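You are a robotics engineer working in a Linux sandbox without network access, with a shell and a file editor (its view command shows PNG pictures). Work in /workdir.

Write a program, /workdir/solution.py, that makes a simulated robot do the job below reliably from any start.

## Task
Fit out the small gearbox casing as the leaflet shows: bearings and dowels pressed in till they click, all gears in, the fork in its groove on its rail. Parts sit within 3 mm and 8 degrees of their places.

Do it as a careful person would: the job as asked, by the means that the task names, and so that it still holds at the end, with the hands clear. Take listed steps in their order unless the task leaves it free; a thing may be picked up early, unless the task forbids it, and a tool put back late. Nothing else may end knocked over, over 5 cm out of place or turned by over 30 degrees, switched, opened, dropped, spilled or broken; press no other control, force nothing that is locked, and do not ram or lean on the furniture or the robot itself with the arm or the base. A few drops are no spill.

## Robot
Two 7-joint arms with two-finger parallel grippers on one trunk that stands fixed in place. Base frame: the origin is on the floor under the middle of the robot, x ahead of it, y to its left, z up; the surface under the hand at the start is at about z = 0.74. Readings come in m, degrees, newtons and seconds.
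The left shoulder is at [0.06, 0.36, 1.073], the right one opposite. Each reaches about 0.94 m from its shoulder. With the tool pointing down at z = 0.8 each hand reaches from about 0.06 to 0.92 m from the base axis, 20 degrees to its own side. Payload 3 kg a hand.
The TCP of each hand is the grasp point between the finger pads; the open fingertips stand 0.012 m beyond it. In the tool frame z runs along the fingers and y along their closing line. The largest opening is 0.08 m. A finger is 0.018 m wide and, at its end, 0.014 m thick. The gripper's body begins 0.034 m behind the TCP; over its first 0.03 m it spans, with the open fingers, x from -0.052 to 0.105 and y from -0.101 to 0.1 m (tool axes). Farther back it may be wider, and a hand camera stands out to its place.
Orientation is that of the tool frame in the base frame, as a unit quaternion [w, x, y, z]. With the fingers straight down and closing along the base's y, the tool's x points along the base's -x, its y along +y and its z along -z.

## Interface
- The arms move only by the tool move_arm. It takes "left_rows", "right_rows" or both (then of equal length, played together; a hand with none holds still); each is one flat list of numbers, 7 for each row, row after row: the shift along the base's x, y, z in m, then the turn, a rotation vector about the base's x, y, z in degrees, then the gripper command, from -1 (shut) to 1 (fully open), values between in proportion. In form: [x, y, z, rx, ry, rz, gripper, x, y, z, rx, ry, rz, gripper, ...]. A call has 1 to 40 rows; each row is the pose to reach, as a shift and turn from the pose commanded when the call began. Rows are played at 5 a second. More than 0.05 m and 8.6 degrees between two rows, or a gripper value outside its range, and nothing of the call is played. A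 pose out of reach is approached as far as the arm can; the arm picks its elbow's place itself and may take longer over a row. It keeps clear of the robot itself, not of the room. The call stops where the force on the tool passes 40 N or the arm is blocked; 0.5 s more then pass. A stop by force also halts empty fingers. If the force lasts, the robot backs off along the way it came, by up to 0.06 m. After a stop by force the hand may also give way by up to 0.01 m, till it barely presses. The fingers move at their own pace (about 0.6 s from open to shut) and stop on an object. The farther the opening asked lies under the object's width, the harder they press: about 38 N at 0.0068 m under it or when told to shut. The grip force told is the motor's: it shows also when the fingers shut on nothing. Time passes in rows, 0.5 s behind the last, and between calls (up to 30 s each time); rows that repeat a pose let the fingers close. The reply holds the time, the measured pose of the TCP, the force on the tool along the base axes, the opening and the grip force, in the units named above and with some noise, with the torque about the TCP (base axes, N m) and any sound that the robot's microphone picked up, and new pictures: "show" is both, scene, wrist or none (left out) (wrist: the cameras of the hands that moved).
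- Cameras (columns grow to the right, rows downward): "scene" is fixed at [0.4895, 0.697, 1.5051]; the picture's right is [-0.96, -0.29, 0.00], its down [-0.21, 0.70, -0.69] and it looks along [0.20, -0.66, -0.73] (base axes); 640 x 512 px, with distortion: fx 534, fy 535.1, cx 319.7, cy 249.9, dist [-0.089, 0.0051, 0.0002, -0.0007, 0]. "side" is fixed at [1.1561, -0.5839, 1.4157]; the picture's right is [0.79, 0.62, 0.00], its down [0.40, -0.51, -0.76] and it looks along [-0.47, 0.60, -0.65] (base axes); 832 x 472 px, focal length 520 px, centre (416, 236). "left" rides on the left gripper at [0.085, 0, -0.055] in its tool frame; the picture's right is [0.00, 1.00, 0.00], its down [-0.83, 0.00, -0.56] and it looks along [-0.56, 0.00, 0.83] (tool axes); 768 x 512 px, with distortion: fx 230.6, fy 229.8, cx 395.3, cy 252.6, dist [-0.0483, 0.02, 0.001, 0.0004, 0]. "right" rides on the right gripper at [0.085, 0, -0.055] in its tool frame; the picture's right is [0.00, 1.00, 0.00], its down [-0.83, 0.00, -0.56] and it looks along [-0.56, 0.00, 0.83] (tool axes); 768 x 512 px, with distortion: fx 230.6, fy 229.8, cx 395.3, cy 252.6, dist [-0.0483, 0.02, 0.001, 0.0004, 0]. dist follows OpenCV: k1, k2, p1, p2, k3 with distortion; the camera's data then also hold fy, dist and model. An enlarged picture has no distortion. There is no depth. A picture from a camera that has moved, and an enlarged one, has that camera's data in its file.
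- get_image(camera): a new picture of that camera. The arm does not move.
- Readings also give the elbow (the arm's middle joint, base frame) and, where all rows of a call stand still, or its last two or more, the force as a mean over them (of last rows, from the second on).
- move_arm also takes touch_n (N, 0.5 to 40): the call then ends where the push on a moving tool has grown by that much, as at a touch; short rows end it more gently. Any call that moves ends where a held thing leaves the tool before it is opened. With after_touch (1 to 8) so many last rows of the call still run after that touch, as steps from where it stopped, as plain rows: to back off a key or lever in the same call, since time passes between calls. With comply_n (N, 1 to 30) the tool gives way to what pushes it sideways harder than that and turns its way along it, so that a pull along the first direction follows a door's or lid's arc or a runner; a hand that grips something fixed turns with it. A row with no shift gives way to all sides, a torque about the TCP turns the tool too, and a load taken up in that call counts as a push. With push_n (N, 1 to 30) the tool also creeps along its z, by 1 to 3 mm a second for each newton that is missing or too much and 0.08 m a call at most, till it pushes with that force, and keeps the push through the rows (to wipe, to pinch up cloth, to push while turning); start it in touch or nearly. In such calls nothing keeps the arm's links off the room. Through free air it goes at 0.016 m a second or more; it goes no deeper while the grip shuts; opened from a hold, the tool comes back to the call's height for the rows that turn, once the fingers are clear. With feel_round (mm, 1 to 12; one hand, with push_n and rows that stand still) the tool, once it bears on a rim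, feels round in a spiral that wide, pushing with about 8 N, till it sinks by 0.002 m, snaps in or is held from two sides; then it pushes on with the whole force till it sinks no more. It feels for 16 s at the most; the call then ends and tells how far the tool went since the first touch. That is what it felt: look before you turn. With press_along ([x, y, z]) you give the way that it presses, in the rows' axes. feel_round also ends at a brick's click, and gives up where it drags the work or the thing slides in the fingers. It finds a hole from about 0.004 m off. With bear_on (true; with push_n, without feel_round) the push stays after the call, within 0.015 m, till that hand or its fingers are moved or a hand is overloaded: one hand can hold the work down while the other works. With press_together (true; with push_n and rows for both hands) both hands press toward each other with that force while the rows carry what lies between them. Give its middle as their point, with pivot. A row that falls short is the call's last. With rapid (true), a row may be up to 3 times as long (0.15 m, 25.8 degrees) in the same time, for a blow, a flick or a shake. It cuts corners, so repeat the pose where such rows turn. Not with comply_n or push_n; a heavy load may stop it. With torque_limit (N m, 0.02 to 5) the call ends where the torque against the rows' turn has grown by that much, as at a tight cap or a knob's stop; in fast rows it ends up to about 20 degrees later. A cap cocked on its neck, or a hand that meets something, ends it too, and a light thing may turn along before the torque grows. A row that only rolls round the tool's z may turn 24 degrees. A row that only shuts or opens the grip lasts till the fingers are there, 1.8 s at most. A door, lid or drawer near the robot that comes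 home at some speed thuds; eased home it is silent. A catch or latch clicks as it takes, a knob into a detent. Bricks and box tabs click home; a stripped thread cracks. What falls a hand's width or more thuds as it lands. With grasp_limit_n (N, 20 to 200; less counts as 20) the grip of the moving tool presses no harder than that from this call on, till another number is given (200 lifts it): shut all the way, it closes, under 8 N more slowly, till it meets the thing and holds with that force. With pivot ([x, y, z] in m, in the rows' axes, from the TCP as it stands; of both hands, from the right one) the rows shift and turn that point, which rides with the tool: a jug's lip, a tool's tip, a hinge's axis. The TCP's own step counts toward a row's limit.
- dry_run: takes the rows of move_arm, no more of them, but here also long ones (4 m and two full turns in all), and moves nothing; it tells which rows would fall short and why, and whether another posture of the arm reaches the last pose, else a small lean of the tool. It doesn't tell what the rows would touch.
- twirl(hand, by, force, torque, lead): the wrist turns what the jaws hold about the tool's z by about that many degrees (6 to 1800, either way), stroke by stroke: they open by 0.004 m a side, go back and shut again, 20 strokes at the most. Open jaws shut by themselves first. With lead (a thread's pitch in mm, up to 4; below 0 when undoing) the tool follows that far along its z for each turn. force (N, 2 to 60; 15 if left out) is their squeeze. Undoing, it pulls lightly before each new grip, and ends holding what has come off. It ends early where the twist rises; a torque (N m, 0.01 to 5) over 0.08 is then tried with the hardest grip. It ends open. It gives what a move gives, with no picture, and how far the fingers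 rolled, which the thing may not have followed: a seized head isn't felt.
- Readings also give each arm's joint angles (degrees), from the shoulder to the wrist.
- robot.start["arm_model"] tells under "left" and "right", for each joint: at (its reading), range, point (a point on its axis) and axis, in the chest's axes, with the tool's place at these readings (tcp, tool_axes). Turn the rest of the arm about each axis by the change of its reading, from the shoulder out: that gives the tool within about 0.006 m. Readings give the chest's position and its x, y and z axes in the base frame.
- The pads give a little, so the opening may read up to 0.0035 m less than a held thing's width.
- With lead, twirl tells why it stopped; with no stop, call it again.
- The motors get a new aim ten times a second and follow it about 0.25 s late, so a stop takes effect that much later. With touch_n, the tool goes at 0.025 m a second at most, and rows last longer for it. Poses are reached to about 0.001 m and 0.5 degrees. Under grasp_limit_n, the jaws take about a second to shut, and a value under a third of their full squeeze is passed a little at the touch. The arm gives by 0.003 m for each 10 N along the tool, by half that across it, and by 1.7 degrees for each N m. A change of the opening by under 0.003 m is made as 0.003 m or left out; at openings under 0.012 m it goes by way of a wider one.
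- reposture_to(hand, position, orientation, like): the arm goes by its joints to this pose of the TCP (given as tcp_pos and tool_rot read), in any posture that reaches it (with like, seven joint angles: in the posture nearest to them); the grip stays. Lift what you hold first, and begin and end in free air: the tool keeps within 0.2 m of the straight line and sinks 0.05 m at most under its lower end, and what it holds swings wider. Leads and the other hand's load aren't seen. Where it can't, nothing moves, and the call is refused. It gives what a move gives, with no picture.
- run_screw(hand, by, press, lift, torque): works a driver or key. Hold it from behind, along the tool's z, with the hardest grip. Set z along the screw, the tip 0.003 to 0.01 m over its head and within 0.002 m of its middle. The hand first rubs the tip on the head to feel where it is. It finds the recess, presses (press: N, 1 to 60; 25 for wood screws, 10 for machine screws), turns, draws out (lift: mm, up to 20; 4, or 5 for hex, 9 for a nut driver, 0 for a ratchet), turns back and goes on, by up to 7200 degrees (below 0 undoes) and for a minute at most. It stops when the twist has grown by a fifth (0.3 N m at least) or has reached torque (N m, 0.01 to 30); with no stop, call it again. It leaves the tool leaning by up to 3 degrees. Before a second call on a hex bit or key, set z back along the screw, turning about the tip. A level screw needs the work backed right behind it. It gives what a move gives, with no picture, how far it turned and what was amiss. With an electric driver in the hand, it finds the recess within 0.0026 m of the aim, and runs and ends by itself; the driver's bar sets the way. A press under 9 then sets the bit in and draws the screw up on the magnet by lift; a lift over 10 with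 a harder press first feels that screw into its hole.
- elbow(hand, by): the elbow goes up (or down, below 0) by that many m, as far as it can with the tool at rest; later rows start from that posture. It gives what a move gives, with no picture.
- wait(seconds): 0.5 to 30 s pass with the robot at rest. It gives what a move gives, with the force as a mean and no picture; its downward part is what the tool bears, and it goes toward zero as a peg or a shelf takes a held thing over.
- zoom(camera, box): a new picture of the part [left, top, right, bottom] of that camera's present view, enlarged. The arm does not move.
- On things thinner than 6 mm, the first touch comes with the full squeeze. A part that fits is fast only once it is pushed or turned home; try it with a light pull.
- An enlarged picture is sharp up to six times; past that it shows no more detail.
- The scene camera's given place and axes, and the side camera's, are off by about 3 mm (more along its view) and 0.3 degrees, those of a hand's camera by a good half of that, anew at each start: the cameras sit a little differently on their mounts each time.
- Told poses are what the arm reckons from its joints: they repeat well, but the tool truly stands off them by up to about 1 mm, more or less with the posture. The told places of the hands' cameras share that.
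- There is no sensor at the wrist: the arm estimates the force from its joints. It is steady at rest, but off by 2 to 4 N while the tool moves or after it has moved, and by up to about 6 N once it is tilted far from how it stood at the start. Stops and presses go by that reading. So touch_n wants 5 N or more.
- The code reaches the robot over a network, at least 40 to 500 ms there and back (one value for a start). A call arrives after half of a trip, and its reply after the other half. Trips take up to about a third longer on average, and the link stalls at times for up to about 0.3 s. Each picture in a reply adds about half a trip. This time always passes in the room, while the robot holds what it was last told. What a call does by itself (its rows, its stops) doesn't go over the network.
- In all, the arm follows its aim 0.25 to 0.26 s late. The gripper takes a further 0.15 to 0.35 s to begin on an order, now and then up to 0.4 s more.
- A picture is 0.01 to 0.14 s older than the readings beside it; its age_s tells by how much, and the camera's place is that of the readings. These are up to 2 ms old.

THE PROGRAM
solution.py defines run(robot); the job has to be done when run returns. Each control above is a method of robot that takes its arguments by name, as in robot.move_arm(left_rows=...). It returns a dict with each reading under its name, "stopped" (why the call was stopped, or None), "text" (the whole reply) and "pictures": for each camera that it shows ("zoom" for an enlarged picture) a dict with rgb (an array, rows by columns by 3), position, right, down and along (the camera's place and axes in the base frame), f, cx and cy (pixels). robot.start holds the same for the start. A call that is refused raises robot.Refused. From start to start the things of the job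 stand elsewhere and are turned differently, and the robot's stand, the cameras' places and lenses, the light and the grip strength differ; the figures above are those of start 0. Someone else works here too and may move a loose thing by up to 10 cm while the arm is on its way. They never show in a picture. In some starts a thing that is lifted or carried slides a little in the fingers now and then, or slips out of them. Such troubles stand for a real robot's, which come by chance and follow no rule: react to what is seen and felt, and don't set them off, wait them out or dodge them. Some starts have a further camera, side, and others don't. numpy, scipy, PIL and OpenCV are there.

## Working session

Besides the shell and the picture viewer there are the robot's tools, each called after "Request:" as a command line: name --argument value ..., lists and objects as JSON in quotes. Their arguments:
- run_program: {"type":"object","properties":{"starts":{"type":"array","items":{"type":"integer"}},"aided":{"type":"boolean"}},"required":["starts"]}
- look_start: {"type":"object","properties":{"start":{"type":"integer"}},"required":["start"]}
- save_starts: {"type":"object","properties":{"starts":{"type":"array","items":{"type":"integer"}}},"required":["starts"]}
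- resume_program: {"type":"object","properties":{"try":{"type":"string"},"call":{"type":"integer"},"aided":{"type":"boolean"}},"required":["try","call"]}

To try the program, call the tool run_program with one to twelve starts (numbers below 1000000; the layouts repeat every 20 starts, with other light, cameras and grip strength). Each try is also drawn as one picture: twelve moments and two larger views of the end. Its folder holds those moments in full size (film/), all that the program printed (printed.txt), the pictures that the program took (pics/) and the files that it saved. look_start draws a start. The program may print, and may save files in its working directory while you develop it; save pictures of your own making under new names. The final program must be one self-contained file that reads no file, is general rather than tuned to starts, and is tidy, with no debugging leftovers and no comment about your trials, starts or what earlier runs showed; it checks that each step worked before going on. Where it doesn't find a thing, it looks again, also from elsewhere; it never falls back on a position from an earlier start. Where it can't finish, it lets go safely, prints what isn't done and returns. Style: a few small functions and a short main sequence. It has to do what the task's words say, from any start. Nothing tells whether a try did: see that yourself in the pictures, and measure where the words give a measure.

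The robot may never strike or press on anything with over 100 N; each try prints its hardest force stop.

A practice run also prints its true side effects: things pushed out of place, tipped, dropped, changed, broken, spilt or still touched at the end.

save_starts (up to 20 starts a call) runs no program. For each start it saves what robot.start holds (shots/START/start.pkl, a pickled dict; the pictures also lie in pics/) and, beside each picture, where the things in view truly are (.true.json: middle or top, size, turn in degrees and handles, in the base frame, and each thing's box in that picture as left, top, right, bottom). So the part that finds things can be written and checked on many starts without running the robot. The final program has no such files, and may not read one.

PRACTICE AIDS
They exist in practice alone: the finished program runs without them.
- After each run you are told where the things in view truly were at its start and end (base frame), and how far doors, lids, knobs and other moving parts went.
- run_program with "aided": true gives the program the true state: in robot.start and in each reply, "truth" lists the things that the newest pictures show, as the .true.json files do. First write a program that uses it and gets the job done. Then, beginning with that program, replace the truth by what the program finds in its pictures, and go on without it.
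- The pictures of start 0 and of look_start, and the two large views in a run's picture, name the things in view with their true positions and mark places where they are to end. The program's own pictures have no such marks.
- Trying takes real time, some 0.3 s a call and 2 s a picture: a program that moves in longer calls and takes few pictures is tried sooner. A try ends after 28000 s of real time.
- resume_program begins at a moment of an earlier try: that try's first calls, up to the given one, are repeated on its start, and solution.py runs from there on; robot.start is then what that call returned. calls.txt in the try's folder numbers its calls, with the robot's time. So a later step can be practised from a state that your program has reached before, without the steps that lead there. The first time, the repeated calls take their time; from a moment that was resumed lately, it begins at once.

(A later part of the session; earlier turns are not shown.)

View /workdir/m1.png

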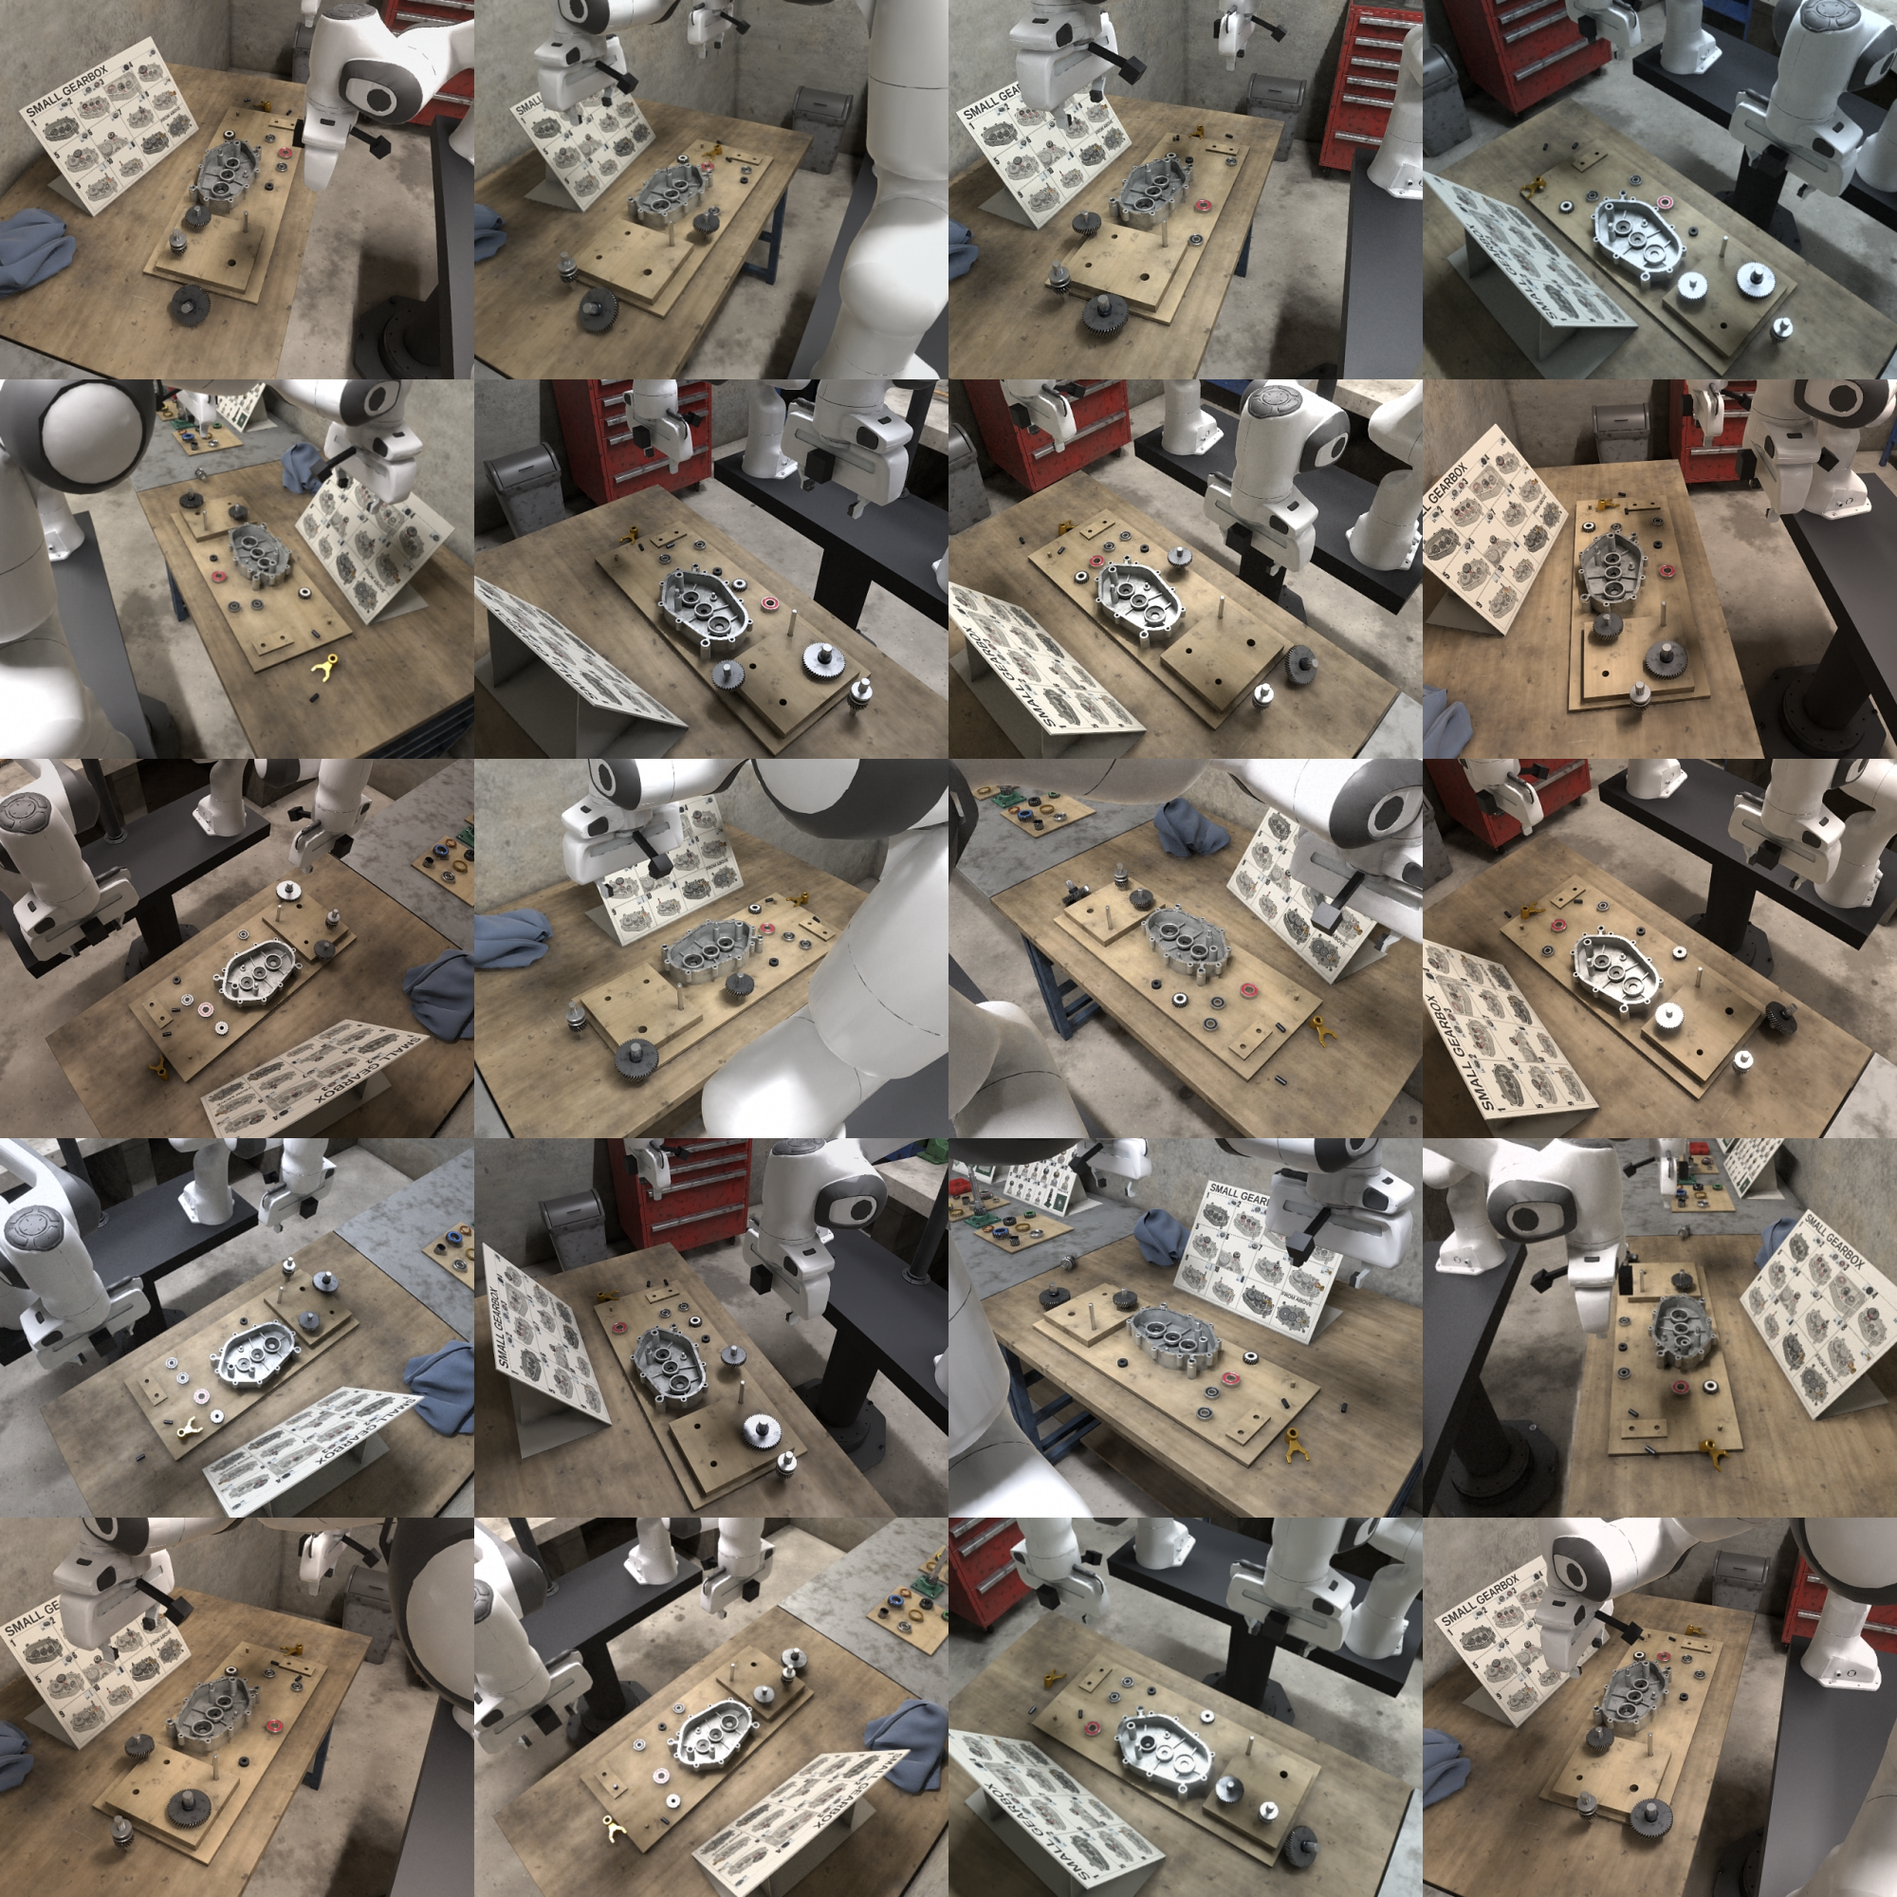

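```bash
cd /workdir; cat > tab.py <<'E'
import json,pickle,glob,collections
import numpy as np
by=collections.defaultdict(list)
for i in range(20):
    th={}
    for c in ['scene','left','right','side']:
        try: j=json.load(open(f'shots/{i}/pics/000_{c}.true.json'))
        except: continue
        for t in j['things']:
            th[(t['name'],tuple(t['centre']))]=t
    b=[t for t in th.values() if t['name']=='casing parts board'][0]
    for t in th.values():
        rel=np.round((np.array(t['centre'])-[b['centre'][0],b['centre'][1],0.74])*1000).astype(int)
        if t is b: rel=np.round(np.array(b['centre'])*1000).astype(int)
        by[t['name']].append('%d:(%d,%d,%d) y%d t%d'%(i,*rel,t['yaw'],t['tilt']))
for k,v in by.items(): print(k,len(v),' | '.join(v),'\n')
E
python3 tab.py
cat > solution.py <<'E'
import numpy as np
def run(robot):
    print(robot.start['text'])
    import inspect
    print([m for m in dir(robot) if not m.startswith('_')])
    # look at the leaflet
    p=robot.start['pictures']['scene']
    tr=robot.start.get('truth'); print(tr)
    for box in ([270,20,480,200],[300,170,450,290]):
        r=robot.zoom(camera='scene',box=box)
        z=r['pictures']['zoom']; print({k:(v.shape if k=='rgb' else v) for k,v in z.items()}); print(r['text'])
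E
```

```text
ring magnet 20 0:(-77,-2,17) y-132 t0 | 1:(-98,-157,17) y155 t0 | 2:(10,-182,17) y139 t0 | 3:(-74,74,17) y-66 t0 | 4:(-80,53,17) y-150 t0 | 5:(-75,-86,17) y-73 t0 | 6:(-95,-121,17) y-115 t0 | 7:(-80,-98,17) y141 t0 | 8:(-102,-177,17) y125 t0 | 9:(-75,-94,17) y88 t0 | 10:(-94,-34,17) y95 t0 | 11:(-98,-43,17) y115 t0 | 12:(-79,48,17) y43 t0 | 13:(-88,-54,17) y-93 t0 | 14:(-88,39,17) y127 t0 | 15:(-109,-37,17) y-136 t0 | 16:(-83,89,17) y-138 t0 | 17:(-90,-75,17) y-90 t0 | 18:(-100,-123,17) y84 t0 | 19:(-78,-47,17) y46 t0 

final drive wheel 20 0:(-5,373,32) y78 t38 | 1:(-22,375,32) y104 t38 | 2:(-25,353,35) y-90 t0 | 3:(-55,255,49) y-90 t0 | 4:(-54,319,49) y-133 t1 | 5:(-55,255,49) y-90 t0 | 6:(-89,364,32) y34 t38 | 7:(-55,255,49) y-90 t0 | 8:(-114,266,47) y-91 t0 | 9:(-113,305,48) y-30 t7 | 10:(-38,349,32) y-45 t38 | 11:(-121,350,33) y-151 t37 | 12:(-25,320,49) y93 t4 | 13:(-55,255,49) y-90 t0 | 14:(-32,356,35) y27 t0 | 15:(-111,361,32) y-16 t38 | 16:(-55,255,49) y-90 t0 | 17:(16,361,35) y121 t0 | 18:(67,356,32) y-9 t38 | 19:(-111,313,47) y59 t0 

two-gear layshaft 20 0:(50,175,51) y-90 t0 | 1:(-107,93,49) y-58 t0 | 2:(109,181,49) y120 t0 | 3:(50,175,51) y-90 t0 | 4:(50,175,51) y-90 t0 | 5:(110,176,50) y28 t8 | 6:(-109,-8,49) y-170 t0 | 7:(50,175,51) y-90 t0 | 8:(108,179,51) y179 t3 | 9:(-105,45,49) y103 t0 | 10:(50,175,51) y-90 t0 | 11:(50,175,51) y-90 t0 | 12:(50,175,51) y-90 t0 | 13:(-101,61,49) y59 t0 | 14:(50,175,51) y-90 t0 | 15:(50,175,51) y-90 t0 | 16:(107,183,51) y45 t3 | 17:(50,175,51) y-90 t0 | 18:(50,175,51) y-90 t0 | 19:(50,175,51) y-90 t0 

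reverse gear 20 0:(85,-170,18) y-90 t0 | 1:(105,-179,18) y72 t0 | 2:(61,-178,18) y-153 t0 | 3:(82,-188,18) y2 t0 | 4:(85,-170,18) y-90 t0 | 5:(-85,-18,18) y-23 t0 | 6:(78,-157,18) y-147 t0 | 7:(93,-187,18) y78 t0 | 8:(85,-170,18) y-90 t0 | 9:(103,-208,18) y-96 t0 | 10:(-89,-102,18) y-36 t0 | 11:(-110,72,18) y-26 t0 | 12:(104,-179,18) y-157 t0 | 13:(-92,-122,18) y143 t0 | 14:(106,-160,18) y115 t0 | 15:(85,-170,18) y-90 t0 | 16:(85,-170,18) y-90 t0 | 17:(89,-191,18) y-54 t0 | 18:(-105,35,18) y-155 t0 | 19:(85,-170,18) y-90 t0 

grooved drive shaft 20 0:(60,265,64) y-90 t0 | 1:(73,339,50) y-135 t0 | 2:(73,334,50) y118 t0 | 3:(5,354,50) y117 t0 | 4:(45,517,17) y5 t86 | 5:(-38,349,50) y93 t0 | 6:(38,354,50) y91 t0 | 7:(0,333,50) y141 t0 | 8:(60,265,64) y-90 t0 | 9:(29,348,50) y-155 t0 | 10:(60,265,64) y-90 t0 | 11:(32,346,50) y-12 t0 | 12:(-119,250,62) y81 t0 | 13:(-50,344,50) y136 t0 | 14:(131,512,17) y120 t86 | 15:(92,541,17) y-34 t86 | 16:(12,360,50) y-72 t0 | 17:(60,265,64) y-90 t0 | 18:(60,265,64) y-90 t0 | 19:(6,335,50) y-58 t0 

bronze selector fork 20 0:(27,-356,11) y147 t18 | 1:(36,-243,23) y-115 t18 | 2:(36,-337,14) y-92 t1 | 3:(101,-293,22) y170 t18 | 4:(20,-373,11) y16 t18 | 5:(15,-336,14) y-146 t1 | 6:(-8,-337,11) y11 t18 | 7:(42,-279,23) y35 t18 | 8:(63,-347,11) y-3 t18 | 9:(58,-336,14) y-103 t1 | 10:(61,-359,11) y78 t18 | 11:(40,-298,23) y-2 t18 | 12:(90,-255,25) y-90 t5 | 13:(80,-337,14) y-14 t1 | 14:(-42,-357,11) y50 t18 | 15:(71,-330,18) y144 t34 | 16:(-18,-339,14) y-140 t1 | 17:(37,-335,14) y176 t1 | 18:(-5,-369,11) y4 t18 | 19:(-34,-353,11) y35 t18 

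selector rail 20 0:(-60,165,57) y-90 t0 | 1:(-60,165,57) y-90 t0 | 2:(-60,165,57) y-90 t0 | 3:(-60,165,57) y-90 t0 | 4:(-60,165,57) y-90 t0 | 5:(-60,165,57) y-90 t0 | 6:(-60,165,57) y-90 t0 | 7:(-60,165,57) y-90 t0 | 8:(-60,165,57) y-90 t0 | 9:(-60,165,57) y-90 t0 | 10:(-60,165,57) y-90 t0 | 11:(-60,165,57) y-90 t0 | 12:(-60,165,57) y-90 t0 | 13:(-60,165,57) y-90 t0 | 14:(-60,165,57) y-90 t0 | 15:(-60,165,57) y-90 t0 | 16:(-60,165,57) y-90 t0 | 17:(-60,165,57) y-90 t0 | 18:(-60,165,57) y-90 t0 | 19:(-60,165,57) y-90 t0 

red-sealed bearing 20 0:(-91,-138,18) y-170 t0 | 1:(20,-170,18) y-90 t0 | 2:(-89,0,18) y-1 t0 | 3:(-88,-27,18) y176 t0 | 4:(-95,-25,18) y-101 t0 | 5:(-97,70,18) y55 t0 | 6:(20,-170,18) y-90 t0 | 7:(-91,1,18) y76 t0 | 8:(20,-170,18) y-90 t0 | 9:(20,-170,18) y-90 t0 | 10:(33,-191,18) y-163 t0 | 11:(25,-208,18) y47 t0 | 12:(38,-180,18) y15 t0 | 13:(94,-191,18) y-12 t0 | 14:(20,-170,18) y-90 t0 | 15:(20,-170,18) y-90 t0 | 16:(-98,-34,18) y-81 t0 | 17:(20,-170,18) y-90 t0 | 18:(66,-178,18) y-146 t0 | 19:(17,-185,18) y-19 t0 

small sealed bearing 40 0:(-93,-81,17) y162 t0 | 0:(-35,-190,17) y-90 t0 | 1:(-83,3,17) y140 t0 | 1:(-85,-206,17) y75 t0 | 2:(-101,-210,17) y-176 t0 | 2:(-109,113,17) y-51 t0 | 3:(-91,-130,17) y-138 t0 | 3:(17,-169,17) y-52 t0 | 4:(-99,-137,17) y107 t0 | 4:(-44,-154,17) y14 t0 | 5:(-102,-191,17) y-113 t0 | 5:(-2,-200,17) y-13 t0 | 6:(-90,-190,17) y-90 t0 | 6:(-35,-190,17) y-90 t0 | 7:(-90,-190,17) y-90 t0 | 7:(21,-177,17) y-35 t0 | 8:(-95,60,17) y-65 t0 | 8:(-35,-190,17) y-90 t0 | 9:(-82,-198,17) y77 t0 | 9:(-35,-190,17) y-90 t0 | 10:(-90,-190,17) y-90 t0 | 10:(-39,-164,17) y101 t0 | 11:(-93,-171,17) y-150 t0 | 11:(94,-169,17) y139 t0 | 12:(-90,-190,17) y-90 t0 | 12:(-35,-190,17) y-90 t0 | 13:(-90,-190,17) y-90 t0 | 13:(-35,-190,17) y-90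 t0 | 14:(-90,-190,17) y-90 t0 | 14:(-36,-165,17) y105 t0 | 15:(-104,-122,17) y-54 t0 | 15:(-107,57,17) y67 t0 | 16:(-90,-190,17) y-90 t0 | 16:(-7,-208,17) y-146 t0 | 17:(-88,-155,17) y124 t0 | 17:(-102,-4,17) y105 t0 | 18:(-90,-190,17) y-90 t0 | 18:(-35,-190,17) y-90 t0 | 19:(-97,-142,17) y-17 t0 | 19:(-47,-198,17) y52 t0 

locating dowel 40 0:(87,-377,5) y-57 t90 | 0:(-60,-348,5) y-17 t90 | 1:(-16,-238,17) y60 t90 | 1:(61,-340,5) y61 t90 | 2:(-53,-370,5) y-107 t90 | 2:(83,-287,17) y20 t90 | 3:(-13,-404,5) y128 t90 | 3:(-72,-348,5) y-69 t90 | 4:(-42,-422,5) y-72 t90 | 4:(42,-291,17) y12 t90 | 5:(-43,-237,17) y90 t90 | 5:(19,-277,17) y-14 t90 | 6:(107,-387,5) y-13 t90 | 6:(59,-269,17) y-68 t90 | 7:(-10,-246,17) y-177 t90 | 7:(-2,-347,5) y-118 t90 | 8:(-32,-229,17) y-36 t90 | 8:(6,-285,17) y151 t90 | 9:(109,-270,17) y162 t90 | 9:(-34,-299,17) y73 t90 | 10:(-85,-363,5) y-177 t90 | 10:(4,-296,17) y-10 t90 | 11:(-63,-233,17) y37 t90 | 11:(83,-348,5) y-5 t90 | 12:(72,-384,5) y177 t90 | 12:(42,-284,17) y-44 t90 | 13:(-91,-316,17) y-8 t90 | 13:(-47,-348,5) y-27 t90 | 14:(112,-381,5) y-74 t90 | 14:(35,-291,17) y145 t90 | 15:(-82,-231,17) y-130 t90 | 15:(-49,-319,17) y50 t90 | 16:(-81,-225,17) y167 t90 | 16:(0,-258,17) y-94 t90 | 17:(110,-236,17) y-80 t90 | 17:(-35,-270,23) y-90 t0 | 18:(48,-231,17) y128 t90 | 18:(98,-348,5) y95 t90 | 19:(112,-259,17) y63 t90 | 19:(20,-280,17) y-111 t90 

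casing parts board 20 0:(690,0,756) y-90 t0 | 1:(540,50,756) y-90 t0 | 2:(590,-50,756) y-90 t0 | 3:(640,50,756) y-90 t0 | 4:(540,20,756) y-90 t0 | 5:(590,50,756) y-90 t0 | 6:(590,50,756) y-90 t0 | 7:(640,-100,756) y-90 t0 | 8:(590,0,756) y-90 t0 | 9:(490,100,756) y-90 t0 | 10:(540,-100,756) y-90 t0 | 11:(640,100,756) y-90 t0 | 12:(590,100,756) y-90 t0 | 13:(640,0,756) y-90 t0 | 14:(590,-50,756) y-90 t0 | 15:(640,-50,756) y-90 t0 | 16:(590,-50,756) y-90 t0 | 17:(690,0,756) y-90 t0 | 18:(640,70,756) y-90 t0 | 19:(490,-50,756) y-90 t0 

small gearbox casing 20 0:(33,1,45) y-90 t0 | 1:(33,1,45) y-90 t0 | 2:(33,1,45) y-90 t0 | 3:(33,1,45) y-90 t0 | 4:(33,1,45) y-90 t0 | 5:(33,1,45) y-90 t0 | 6:(33,1,45) y-90 t0 | 7:(33,1,45) y-90 t0 | 8:(33,1,45) y-90 t0 | 9:(33,1,45) y-90 t0 | 10:(33,1,45) y-90 t0 | 11:(33,1,45) y-90 t0 | 12:(33,1,45) y-90 t0 | 13:(33,1,45) y-90 t0 | 14:(33,1,45) y-90 t0 | 15:(33,1,45) y-90 t0 | 16:(33,1,45) y-90 t0 | 17:(33,1,45) y-90 t0 | 18:(33,1,45) y-90 t0 | 19:(33,1,45) y-90 t0 

gearbox leaflet 8 1:(337,-65,133) y-84 t0 | 4:(292,-114,133) y-96 t0 | 9:(314,-70,133) y-89 t0 | 11:(322,-40,133) y-101 t0 | 14:(343,-13,133) y-90 t0 | 16:(338,2,133) y-94 t0 | 18:(289,-92,133) y-97 t0 | 19:(338,-58,133) y-100 t0 
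```

View /workdir/shots/14/pics/000_scene.png

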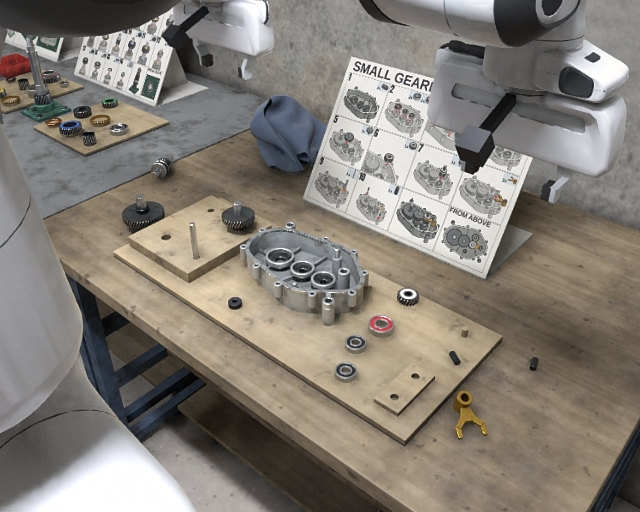

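```bash
cd /workdir; cat > solution.py <<'E'
import numpy as np, os
def run(robot):
    print(os.getcwd(), [m for m in dir(robot) if not m.startswith('_')])
    rows=[]
    for k in range(1,7): rows+=[-0.02*k,-0.04*k,0.01*k,0,0,0,1]
    r=robot.move_arm(right_rows=rows,show='scene')
    print(r['text']); print({k:v for k,v in r.items() if k not in('pictures','text')})
    B=[[295,45,565,285],[320,60,440,160],[420,75,550,180],[310,110,430,200],[400,135,535,225],[300,150,420,240],[390,175,520,280],[440,200,510,270],
       [230,210,380,330],[110,150,270,280],[320,280,560,450]]
    for box in B:
        r=robot.zoom(camera='scene',box=box)
        z=r['pictures']['zoom']; print({k:(v.shape if k=='rgb' else v) for k,v in z.items()}); print(r['text'][:300])
E
```

```text
(no output)
```

Request:
run_program --starts '[14]' --aided true

```text
start 14: the program ran to its end; ended at 6 s after 12 calls; force stops 0; side effects: none; picture: runs/002_start14/film.png
truly, at the start (base frame, m): ring magnet middle [0.502, -0.011, 0.757], turned 127.0 degrees; final drive wheel middle [0.558, 0.306, 0.775], turned 27.0 degrees; two-gear layshaft middle [0.64, 0.125, 0.791], turned -90.0 degrees; reverse gear middle [0.696, -0.21, 0.758], turned 115.0 degrees; grooved drive shaft middle [0.721, 0.462, 0.757], turned 120.0 degrees; bronze selector fork middle [0.548, -0.407, 0.751], turned 50.0 degrees; selector rail middle [0.53, 0.115, 0.797], turned -90.0 degrees; red-sealed bearing middle [0.61, -0.22, 0.758], turned -90.0 degrees; small sealed bearing middle [0.5, -0.24, 0.757], turned -90.0 degrees; small sealed bearing middle [0.554, -0.215, 0.757], turned 105.0 degrees; locating dowel middle [0.702, -0.431, 0.745], turned -74.0 degrees; locating dowel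 middle [0.625, -0.341, 0.757], turned 145.0 degrees; casing parts board middle [0.59, -0.05, 0.756], turned -90.0 degrees; small gearbox casing middle [0.623, -0.049, 0.785], turned -90.0 degrees; gearbox leaflet middle [0.933, -0.063, 0.873], turned -90.0 degrees
truly, at the end (base frame, m): ring magnet middle [0.502, -0.011, 0.757], turned 127.0 degrees; final drive wheel middle [0.558, 0.306, 0.775], turned 27.0 degrees; two-gear layshaft middle [0.64, 0.125, 0.791], turned -90.0 degrees; reverse gear middle [0.696, -0.21, 0.758], turned 115.0 degrees; grooved drive shaft middle [0.721, 0.462, 0.757], turned 120.0 degrees; bronze selector fork middle [0.548, -0.407, 0.751], turned 50.0 degrees; selector rail middle [0.53, 0.115, 0.797], turned -90.0 degrees; red-sealed bearing middle [0.61, -0.22, 0.758], turned -90.0 degrees; small sealed bearing middle [0.5, -0.24, 0.757], turned -90.0 degrees; small sealed bearing middle [0.554, -0.215, 0.757], turned 105.0 degrees; locating dowel middle [0.702, -0.431, 0.745], turned -74.0 degrees; locating dowel middle [0.625, -0.341, 0.757], turned 145.0 degrees; casing parts board middle [0.59, -0.05, 0.756], turned -90.0 degrees; small gearbox casing middle [0.623, -0.049, 0.785], turned -90.0 degrees; gearbox leaflet middle [0.933, -0.063, 0.873], turned -90.0 degrees
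0, 3)}
4.74 times; it has an f, cx and cy of its own
{'position': array([-0.0076, -0.6341,  1.4   ]), 'right': array([ 0.6525, -0.7578,  0.    ]), 'down': array([-0.4263, -0.367 , -0.8268]), 'along': array([ 0.6265,  0.5395, -0.5625]), 'f': 3388.5, 'cx': 51.3, 'cy': 760.1, 'age_s': 0.128, 'rgb': (512, 640, 3)}
5.30 times; it has an f, cx and cy of its own
{'position': array([-0.0076, -0.6341,  1.4   ]), 'right': array([ 0.6525, -0.7578,  0.    ]), 'down': array([-0.4263, -0.367 , -0.8268]), 'along': array([ 0.6265,  0.5395, -0.5625]), 'f': 2968.6, 'cx': -373.1, 'cy': 583.5, 'age_s': 0.104, 'rgb': (512, 640, 3)}
4.64 times; it has an f, cx and cy of its own
{'position': array([-0.0076, -0.6341,  1.4   ]), 'right': array([ 0.6525, -0.7578,  0.    ]), 'down': array([-0.4263, -0.367 , -0.8268]), 'along': array([ 0.6265,  0.5395, -0.5625]), 'f': 3398.2, 'cx': 104.8, 'cy': 548.1, 'age_s': 0.07, 'rgb': (512, 640, 3)}
5.31 times; it has an f, cx and cy of its own
{'position': array([-0.0076, -0.6341,  1.4   ]), 'right': array([ 0.6525, -0.7578,  0.    ]), 'down': array([-0.4263, -0.367 , -0.8268]), 'along': array([ 0.6265,  0.5395, -0.5625]), 'f': 3093.3, 'cx': -339.7, 'cy': 365.3, 'age_s': 0.123, 'rgb': (512, 640, 3)}
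4.83 times; it has an f, cx and cy of its own
{'position': array([-0.0076, -0.6341,  1.4   ]), 'right': array([ 0.6525, -0.7578,  0.    ]), 'down': array([-0.4263, -0.367 , -0.8268]), 'along': array([ 0.6265,  0.5395, -0.5625]), 'f': 4651.3, 'cx': -816.8, 'cy': 365.2, 'age_s': 0.09, 'rgb': (512, 640, 3)}
7.27 times; it has an f, cx and cy of its own
{'position': array([-0.0076, -0.6341,  1.4   ]), 'right': array([ 0.6525, -0.7578,  0.    ]), 'down': array([-0.4263, -0.367 , -0.8268]), 'along': array([ 0.6265,  0.5395, -0.5625]), 'f': 2722.8, 'cx': 382.6, 'cy': 170.2, 'age_s': 0.123, 'rgb': (512, 640, 3)}
4.26 times; it has an f, cx and cy of its own
{'position': array([-0.0076, -0.6341,  1.4   ]), 'right': array([ 0.6525, -0.7578,  0.    ]), 'down': array([-0.4263, -0.367 , -0.8268]), 'along': array([ 0.6265,  0.5395, -0.5625]), 'f': 2497.8, 'cx': 830.9, 'cy': 393.5, 'age_s': 0.099, 'rgb': (512, 640, 3)}
3.90 times; it has an f, cx and cy of its own
{'position': array([-0.0076, -0.6341,  1.4   ]), 'right': array([ 0.6525, -0.7578,  0.    ]), 'down': array([-0.4263, -0.367 , -0.8268]), 'along': array([ 0.6265,  0.5395, -0.5625]), 'f': 1668.2, 'cx': -1.0, 'cy': -49.5, 'age_s': 0.065, 'rgb': (512, 640, 3)}
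2.61 times; it has an f, cx and cy of its own
```

```bash
cd /workdir; ls -R runs/002_start14; head -c 3000 runs/002_start14/printed.txt; cat runs/002_start14/calls.txt
```

```text
runs/002_start14:
calls.txt
film
film.png
pics
printed.txt
solution.py

runs/002_start14/film:
00_0s.png
01_0s.png
02_0s.png
03_3s.png
04_3s.png
05_3s.png
06_3s.png
07_3s.png
08_3s.png
09_6s.png
10_6s.png
11_6s.png

runs/002_start14/pics:
000_left.json
000_left.png
000_right.json
000_right.png
000_scene.json
000_scene.png
000_side.json
000_side.png
001_scene.json
001_scene.png
002_zoom.json
002_zoom.png
003_zoom.json
003_zoom.png
004_zoom.json
004_zoom.png
005_zoom.json
005_zoom.png
006_zoom.json
006_zoom.png
007_zoom.json
007_zoom.png
008_zoom.json
008_zoom.png
009_zoom.json
009_zoom.png
010_zoom.json
010_zoom.png
011_zoom.json
011_zoom.png
012_zoom.json
012_zoom.png
/workdir/runs/002_start14 ['Refused', 'start']
clock: 2.7
left_tcp_pos: [0.6631, 0.155, 1.0675]
left_tool_rot: [0.0, -0.001, 1.0, 0.0]
left_ft_force: [1.0, 0.0, -0.8]
left_moment: [0.07, 0.09, -0.19]
left_grip_width: 0.08
left_grasp_force: 0.0
left_joint angles: [13.1, 15.7, 6.4, 98.3, -1.9, 66.1, 20.0]
left_elbow: [0.218, 0.3142, 1.355]
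right_tcp_pos: [0.4576, -0.6309, 1.1488]
right_tool_rot: [-0.001, 0.001, 1.0, 0.002]
right_ft_force: [-1.1, 0.7, 0.7]
right_moment: [-0.15, -0.13, -0.08]
right_grip_width: 0.08
right_grasp_force: 0.1
right_joint angles: [-16.4, -14.7, -16.2, 122.5, -4.2, 71.8, -30.7]
right_elbow: [0.0501, -0.3808, 1.3989]
right joints allow a turn about the tool's z of: [150.0, -220.0]
chest position: [0.0001, 0.0001, 1.0732]
chest axes: [[1.0, 0.0, 0.0], [0.0, 1.0, 0.0], [0.0, 0.0, 1.0]]
{'stopped': None, 'clock': 2.7, 'left_tcp_pos': [0.6631, 0.155, 1.0675], 'left_tool_rot': [0.0, -0.001, 1.0, 0.0], 'left_ft_force': [1.0, 0.0, -0.8], 'left_moment': [0.07, 0.09, -0.19], 'left_grip_width': 0.08, 'left_grasp_force': 0.0, 'left_joint angles': [13.1, 15.7, 6.4, 98.3, -1.9, 66.1, 20.0], 'left_elbow': [0.218, 0.3142, 1.355], 'right_tcp_pos': [0.4576, -0.6309, 1.1488], 'right_tool_rot': [-0.001, 0.001, 1.0, 0.002], 'right_ft_force': [-1.1, 0.7, 0.7], 'right_moment': [-0.15, -0.13, -0.08], 'right_grip_width': 0.08, 'right_grasp_force': 0.1, 'right_joint angles': [-16.4, -14.7, -16.2, 122.5, -4.2, 71.8, -30.7], 'right_elbow': [0.0501, -0.3808, 1.3989], "right joints allow a turn about the tool's z of": [150.0, -220.0], 'chest position': [0.0001, 0.0001, 1.0732], 'chest axes': [[1.0, 0.0, 0.0], [0.0, 1.0, 0.0], [0.0, 0.0, 1.0]], 'truth': [{'name': 'ring magnet', 'centre': [0.502, -0.011, 0.757], 'size': [0.022, 0.022, 0.01], 'yaw': 127.0, 'tilt': 0, 'foot_top_z': [0.752, 0.762]}, {'name': 'final drive wheel', 'centre': [0.558, 0.306, 0.775], 'size': [0.077, 0.077, 0.071], 'yaw': 27.0, 'tilt': 0, 'foot_top_z': [0.74, 0.811]}, {'name': 'two-gear layshaft', 'centre': [0.64, 0.125, 0.791], 'size': [0.057, 0.057, 0.075], 'yaw': -90.0, 'tilt': 0, 'foot_top_z': [0.754, 0.829]}, {'name': 'reverse gear',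 'centre': [0.696, -0.21, 0.758], 'size': [0.033, 0.033, 0.012], 'yaw': 115.0, 'tilt': 0, 'foot_top_z': [0.752, 0.764]}, {'name': 'grooved drive shaft', 'centre': [0.721, 0.462, 0.757], 'size': [0.036, 0.035, 0.101], 'yaw': 120.0, 'tilt': 86, 'foot_top_z': [0.732, 0.783]}, {'name': 'bronze selector fork', 'centre': [0.548, -0.407, 0.751], 'size': [0.061, 0.04, 0.028], 'yaw': 50.0, 'tilt': 18, 'foot_top_z': [0.728, 0.773]}, {'name': 'selector rail', 'centre': [0.53, 0.115, 0.797], 'size': [0.01, 0.01, 0.09], 'yaw': -90.0, 'tilt': 0, 'foot_top_z': [0.752, 0.842]}, {'name': 'red-sealed bearing', 'centre': [0.61, -0.22, 0.758], 'size': [0.04, 0.04, 0.012], 'yaw': -90.0, 'tilt': 0, 'foot_top_z': [0.752, 0.764]}, {'name': 'small sealed bearing', 'centre': [0.5, -0.24, 0.757], 'size': [0.032, 0.032, 0.01], 'yaw': -90.0, 'tilt': 0, 'foot_top_z': [0.752, 0.1 2.7 s move_arm
2 3.0 s zoom
3 3.3 s zoom
4 3.6 s zoom
5 4.0 s zoom
6 4.3 s zoom
7 4.6 s zoom
8 4.9 s zoom
9 5.2 s zoom
10 5.5 s zoom
11 5.8 s zoom
12 6.1 s zoom
```

```bash
cd /workdir; cat > mont.py <<'E'
import sys,cv2,numpy as np
out=sys.argv[1]; n=int(sys.argv[2]); sc=float(sys.argv[3]); fs=sys.argv[4:]
ims=[cv2.imread(f) for f in fs]
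h=max(i.shape[0] for i in ims); w=max(i.shape[1] for i in ims)
P=[]
for f,i in zip(fs,ims):
    c=np.zeros((h,w,3),np.uint8); c[:i.shape[0],:i.shape[1]]=i
    if sc!=1: c=cv2.resize(c,None,fx=sc,fy=sc,interpolation=cv2.INTER_AREA if sc<1 else cv2.INTER_CUBIC)
    cv2.putText(c,f.split('/')[-1][:-4],(3,12),cv2.FONT_HERSHEY_SIMPLEX,0.45,(0,255,255),1)
    P.append(c)
while len(P)%n: P.append(np.zeros_like(P[0]))
cv2.imwrite(out,np.vstack([np.hstack(P[k:k+n]) for k in range(0,len(P),n)]))
E
R=runs/002_start14/pics; python3 mont.py m1.png 3 1 $R/00[3-8]_zoom.png;  python3 mont.py m2.png 3 1 $R/002_zoom.png $R/009_zoom.png $R/01[0-2]_zoom.png
```

```text
(no output)
```

View /workdir/m1.png

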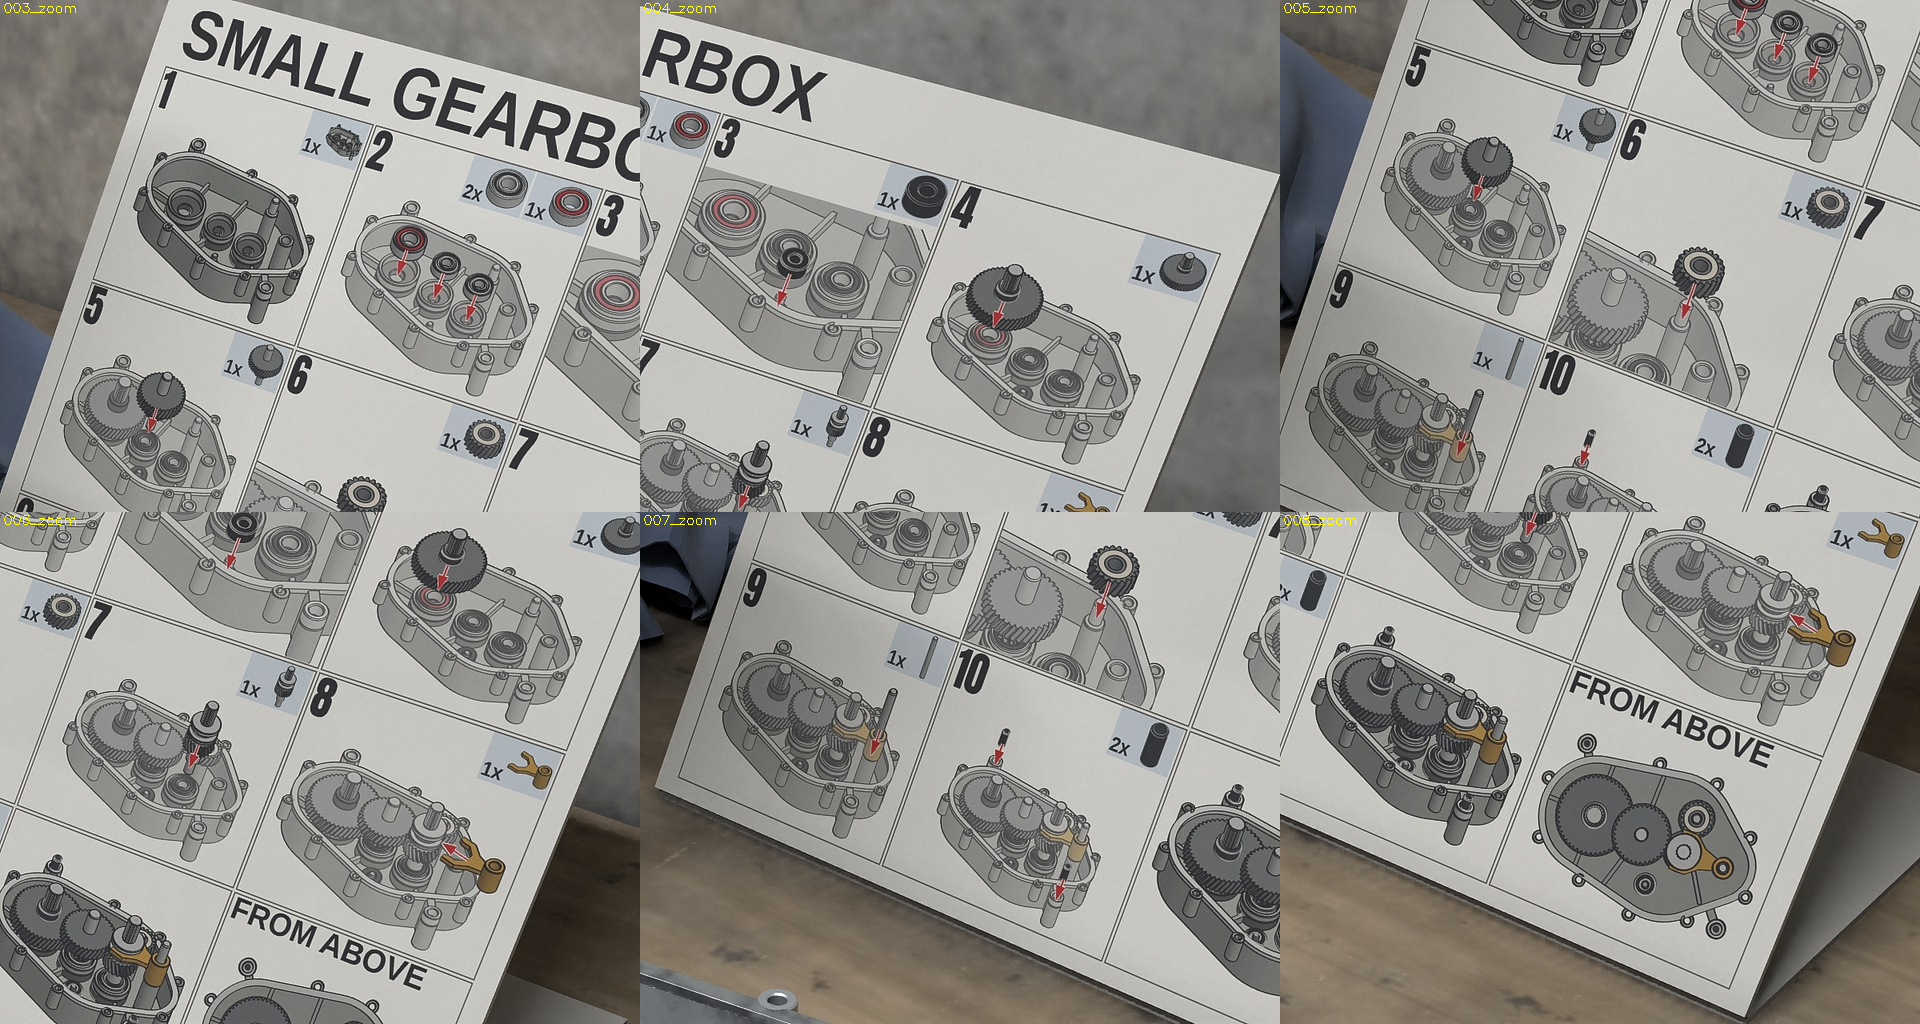

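View /workdir/m2.png

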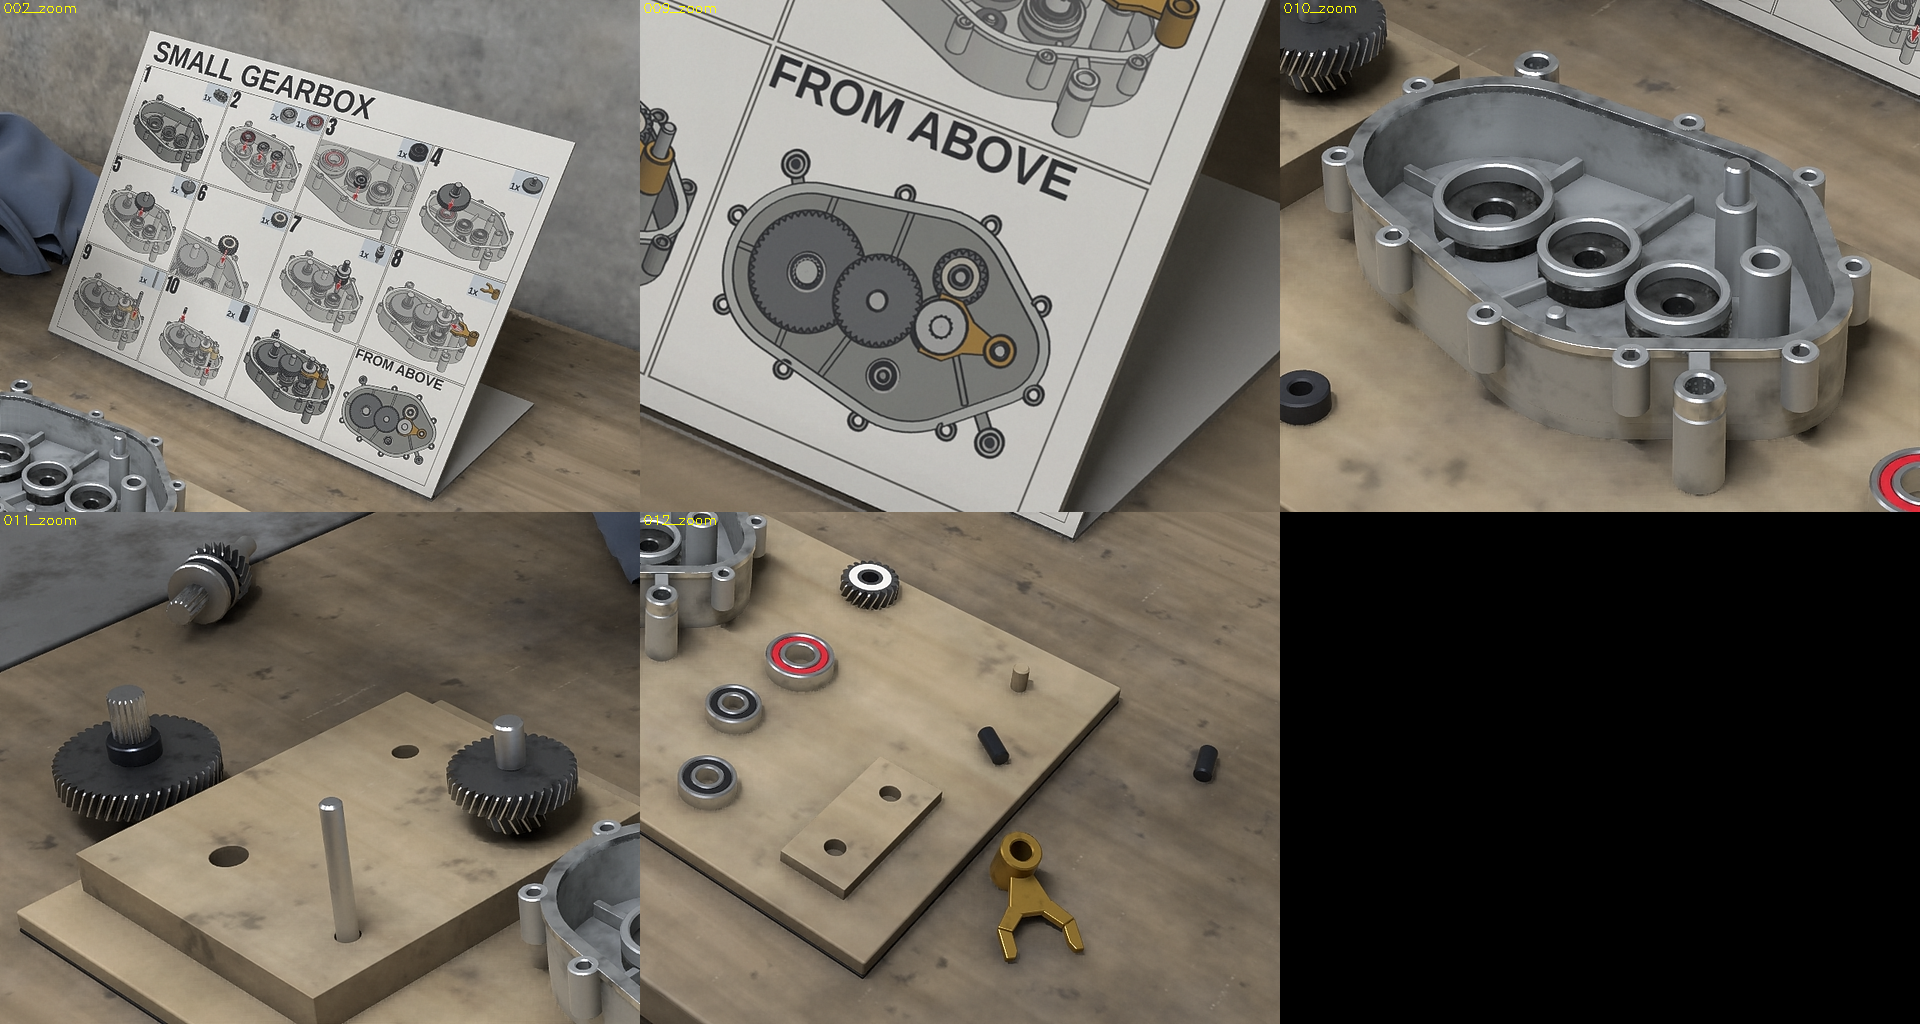

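```bash
cd /workdir
cat > lib0.py <<'E'
import numpy as np, cv2
from scipy.spatial.transform import Rotation as Rot
DOWN=np.diag([-1.,1,-1])
def rz(d): return Rot.from_euler('z',d,degrees=True).as_matrix()
def rv(v): return Rot.from_rotvec(v,degrees=True).as_matrix()
class Arm:
    def __init__(s,robot,side):
        s.robot,s.side=robot,side; s.g=1; s.read(robot.start)
    def read(s,r):
        s.r=r; s.p=np.array(r[s.side+'_tcp_pos']); w,x,y,z=r[s.side+'_tool_rot']; s.R=Rot.from_quat([x,y,z,w]).as_matrix()
        s.F=np.array(r[s.side+'_ft_force']); s.w=r[s.side+'_grip_width']; return r
    def go(s,p=None,R=None,g=None,step=0.04,hold=0,**k):
        p=s.p if p is None else np.array(p,float); R=s.R if R is None else R
        if g is not None: s.g=g
        d=p-s.p; v=Rot.from_matrix(R@s.R.T).as_rotvec(degrees=True)
        n=int(max(1,np.ceil(np.linalg.norm(d)/step),np.ceil(np.linalg.norm(v)/8)))
        rows=[[*(d*i/n),*(v*i/n),s.g] for i in range(1,n+1)]; rows+=[rows[-1]]*hold
        return s.read(s.robot.move_arm(**{s.side+'_rows':[float(x) for r in rows for x in r]},**k))
    def cam(s):
        c=s.p+s.R@[0.085,0,-0.055]; M=np.array([[0,1,0],[-.8268,0,-.5625],[-.5625,0,.8268]])@s.R.T
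        return c,M
    def zoom(s,pt,size):
        P=s.robot.start['pictures'][s.side]; c,M=s.cam(); q=M@(np.array(pt)-c)
        u,v=P['cx']+P['f']*q[0]/q[2],P['cy']+P['f']*q[1]/q[2]; h=max(size/2*P['f']/q[2],42.7)
        return s.robot.zoom(camera=s.side,box=[float(x) for x in(max(0,u-1.5*h),max(0,v-h),min(768,u+1.5*h),min(512,v+h))])['pictures']['zoom']
E
cat > solution.py <<'E'
import sys; sys.path.insert(0,'/workdir')
from lib0 import *
def run(robot):
    L,R=Arm(robot,'left'),Arm(robot,'right')
    L.go([0.45,0.4,1.05],DOWN)
    C=np.array([0.523,-0.049,0.79])
    for yaw in (0,90,-90):
        Rt=rz(yaw)@DOWN
        R.go(C+[0,0,0.16]-Rt@[0.06,0,0],Rt,hold=1); print(R.p,R.r['right_tool_rot'],R.r['right_joint angles'],R.r['stopped'])
        R.zoom(C,0.26)
        for dy in(-0.06,0.06): R.zoom(C+[0,dy,0],0.15)
    R.go(C+[0,0,0.2],DOWN)
    for g in (1,0,-1): R.go(g=g,hold=3,show='wrist'); print(R.w)
E
```

```text
(no output)
```

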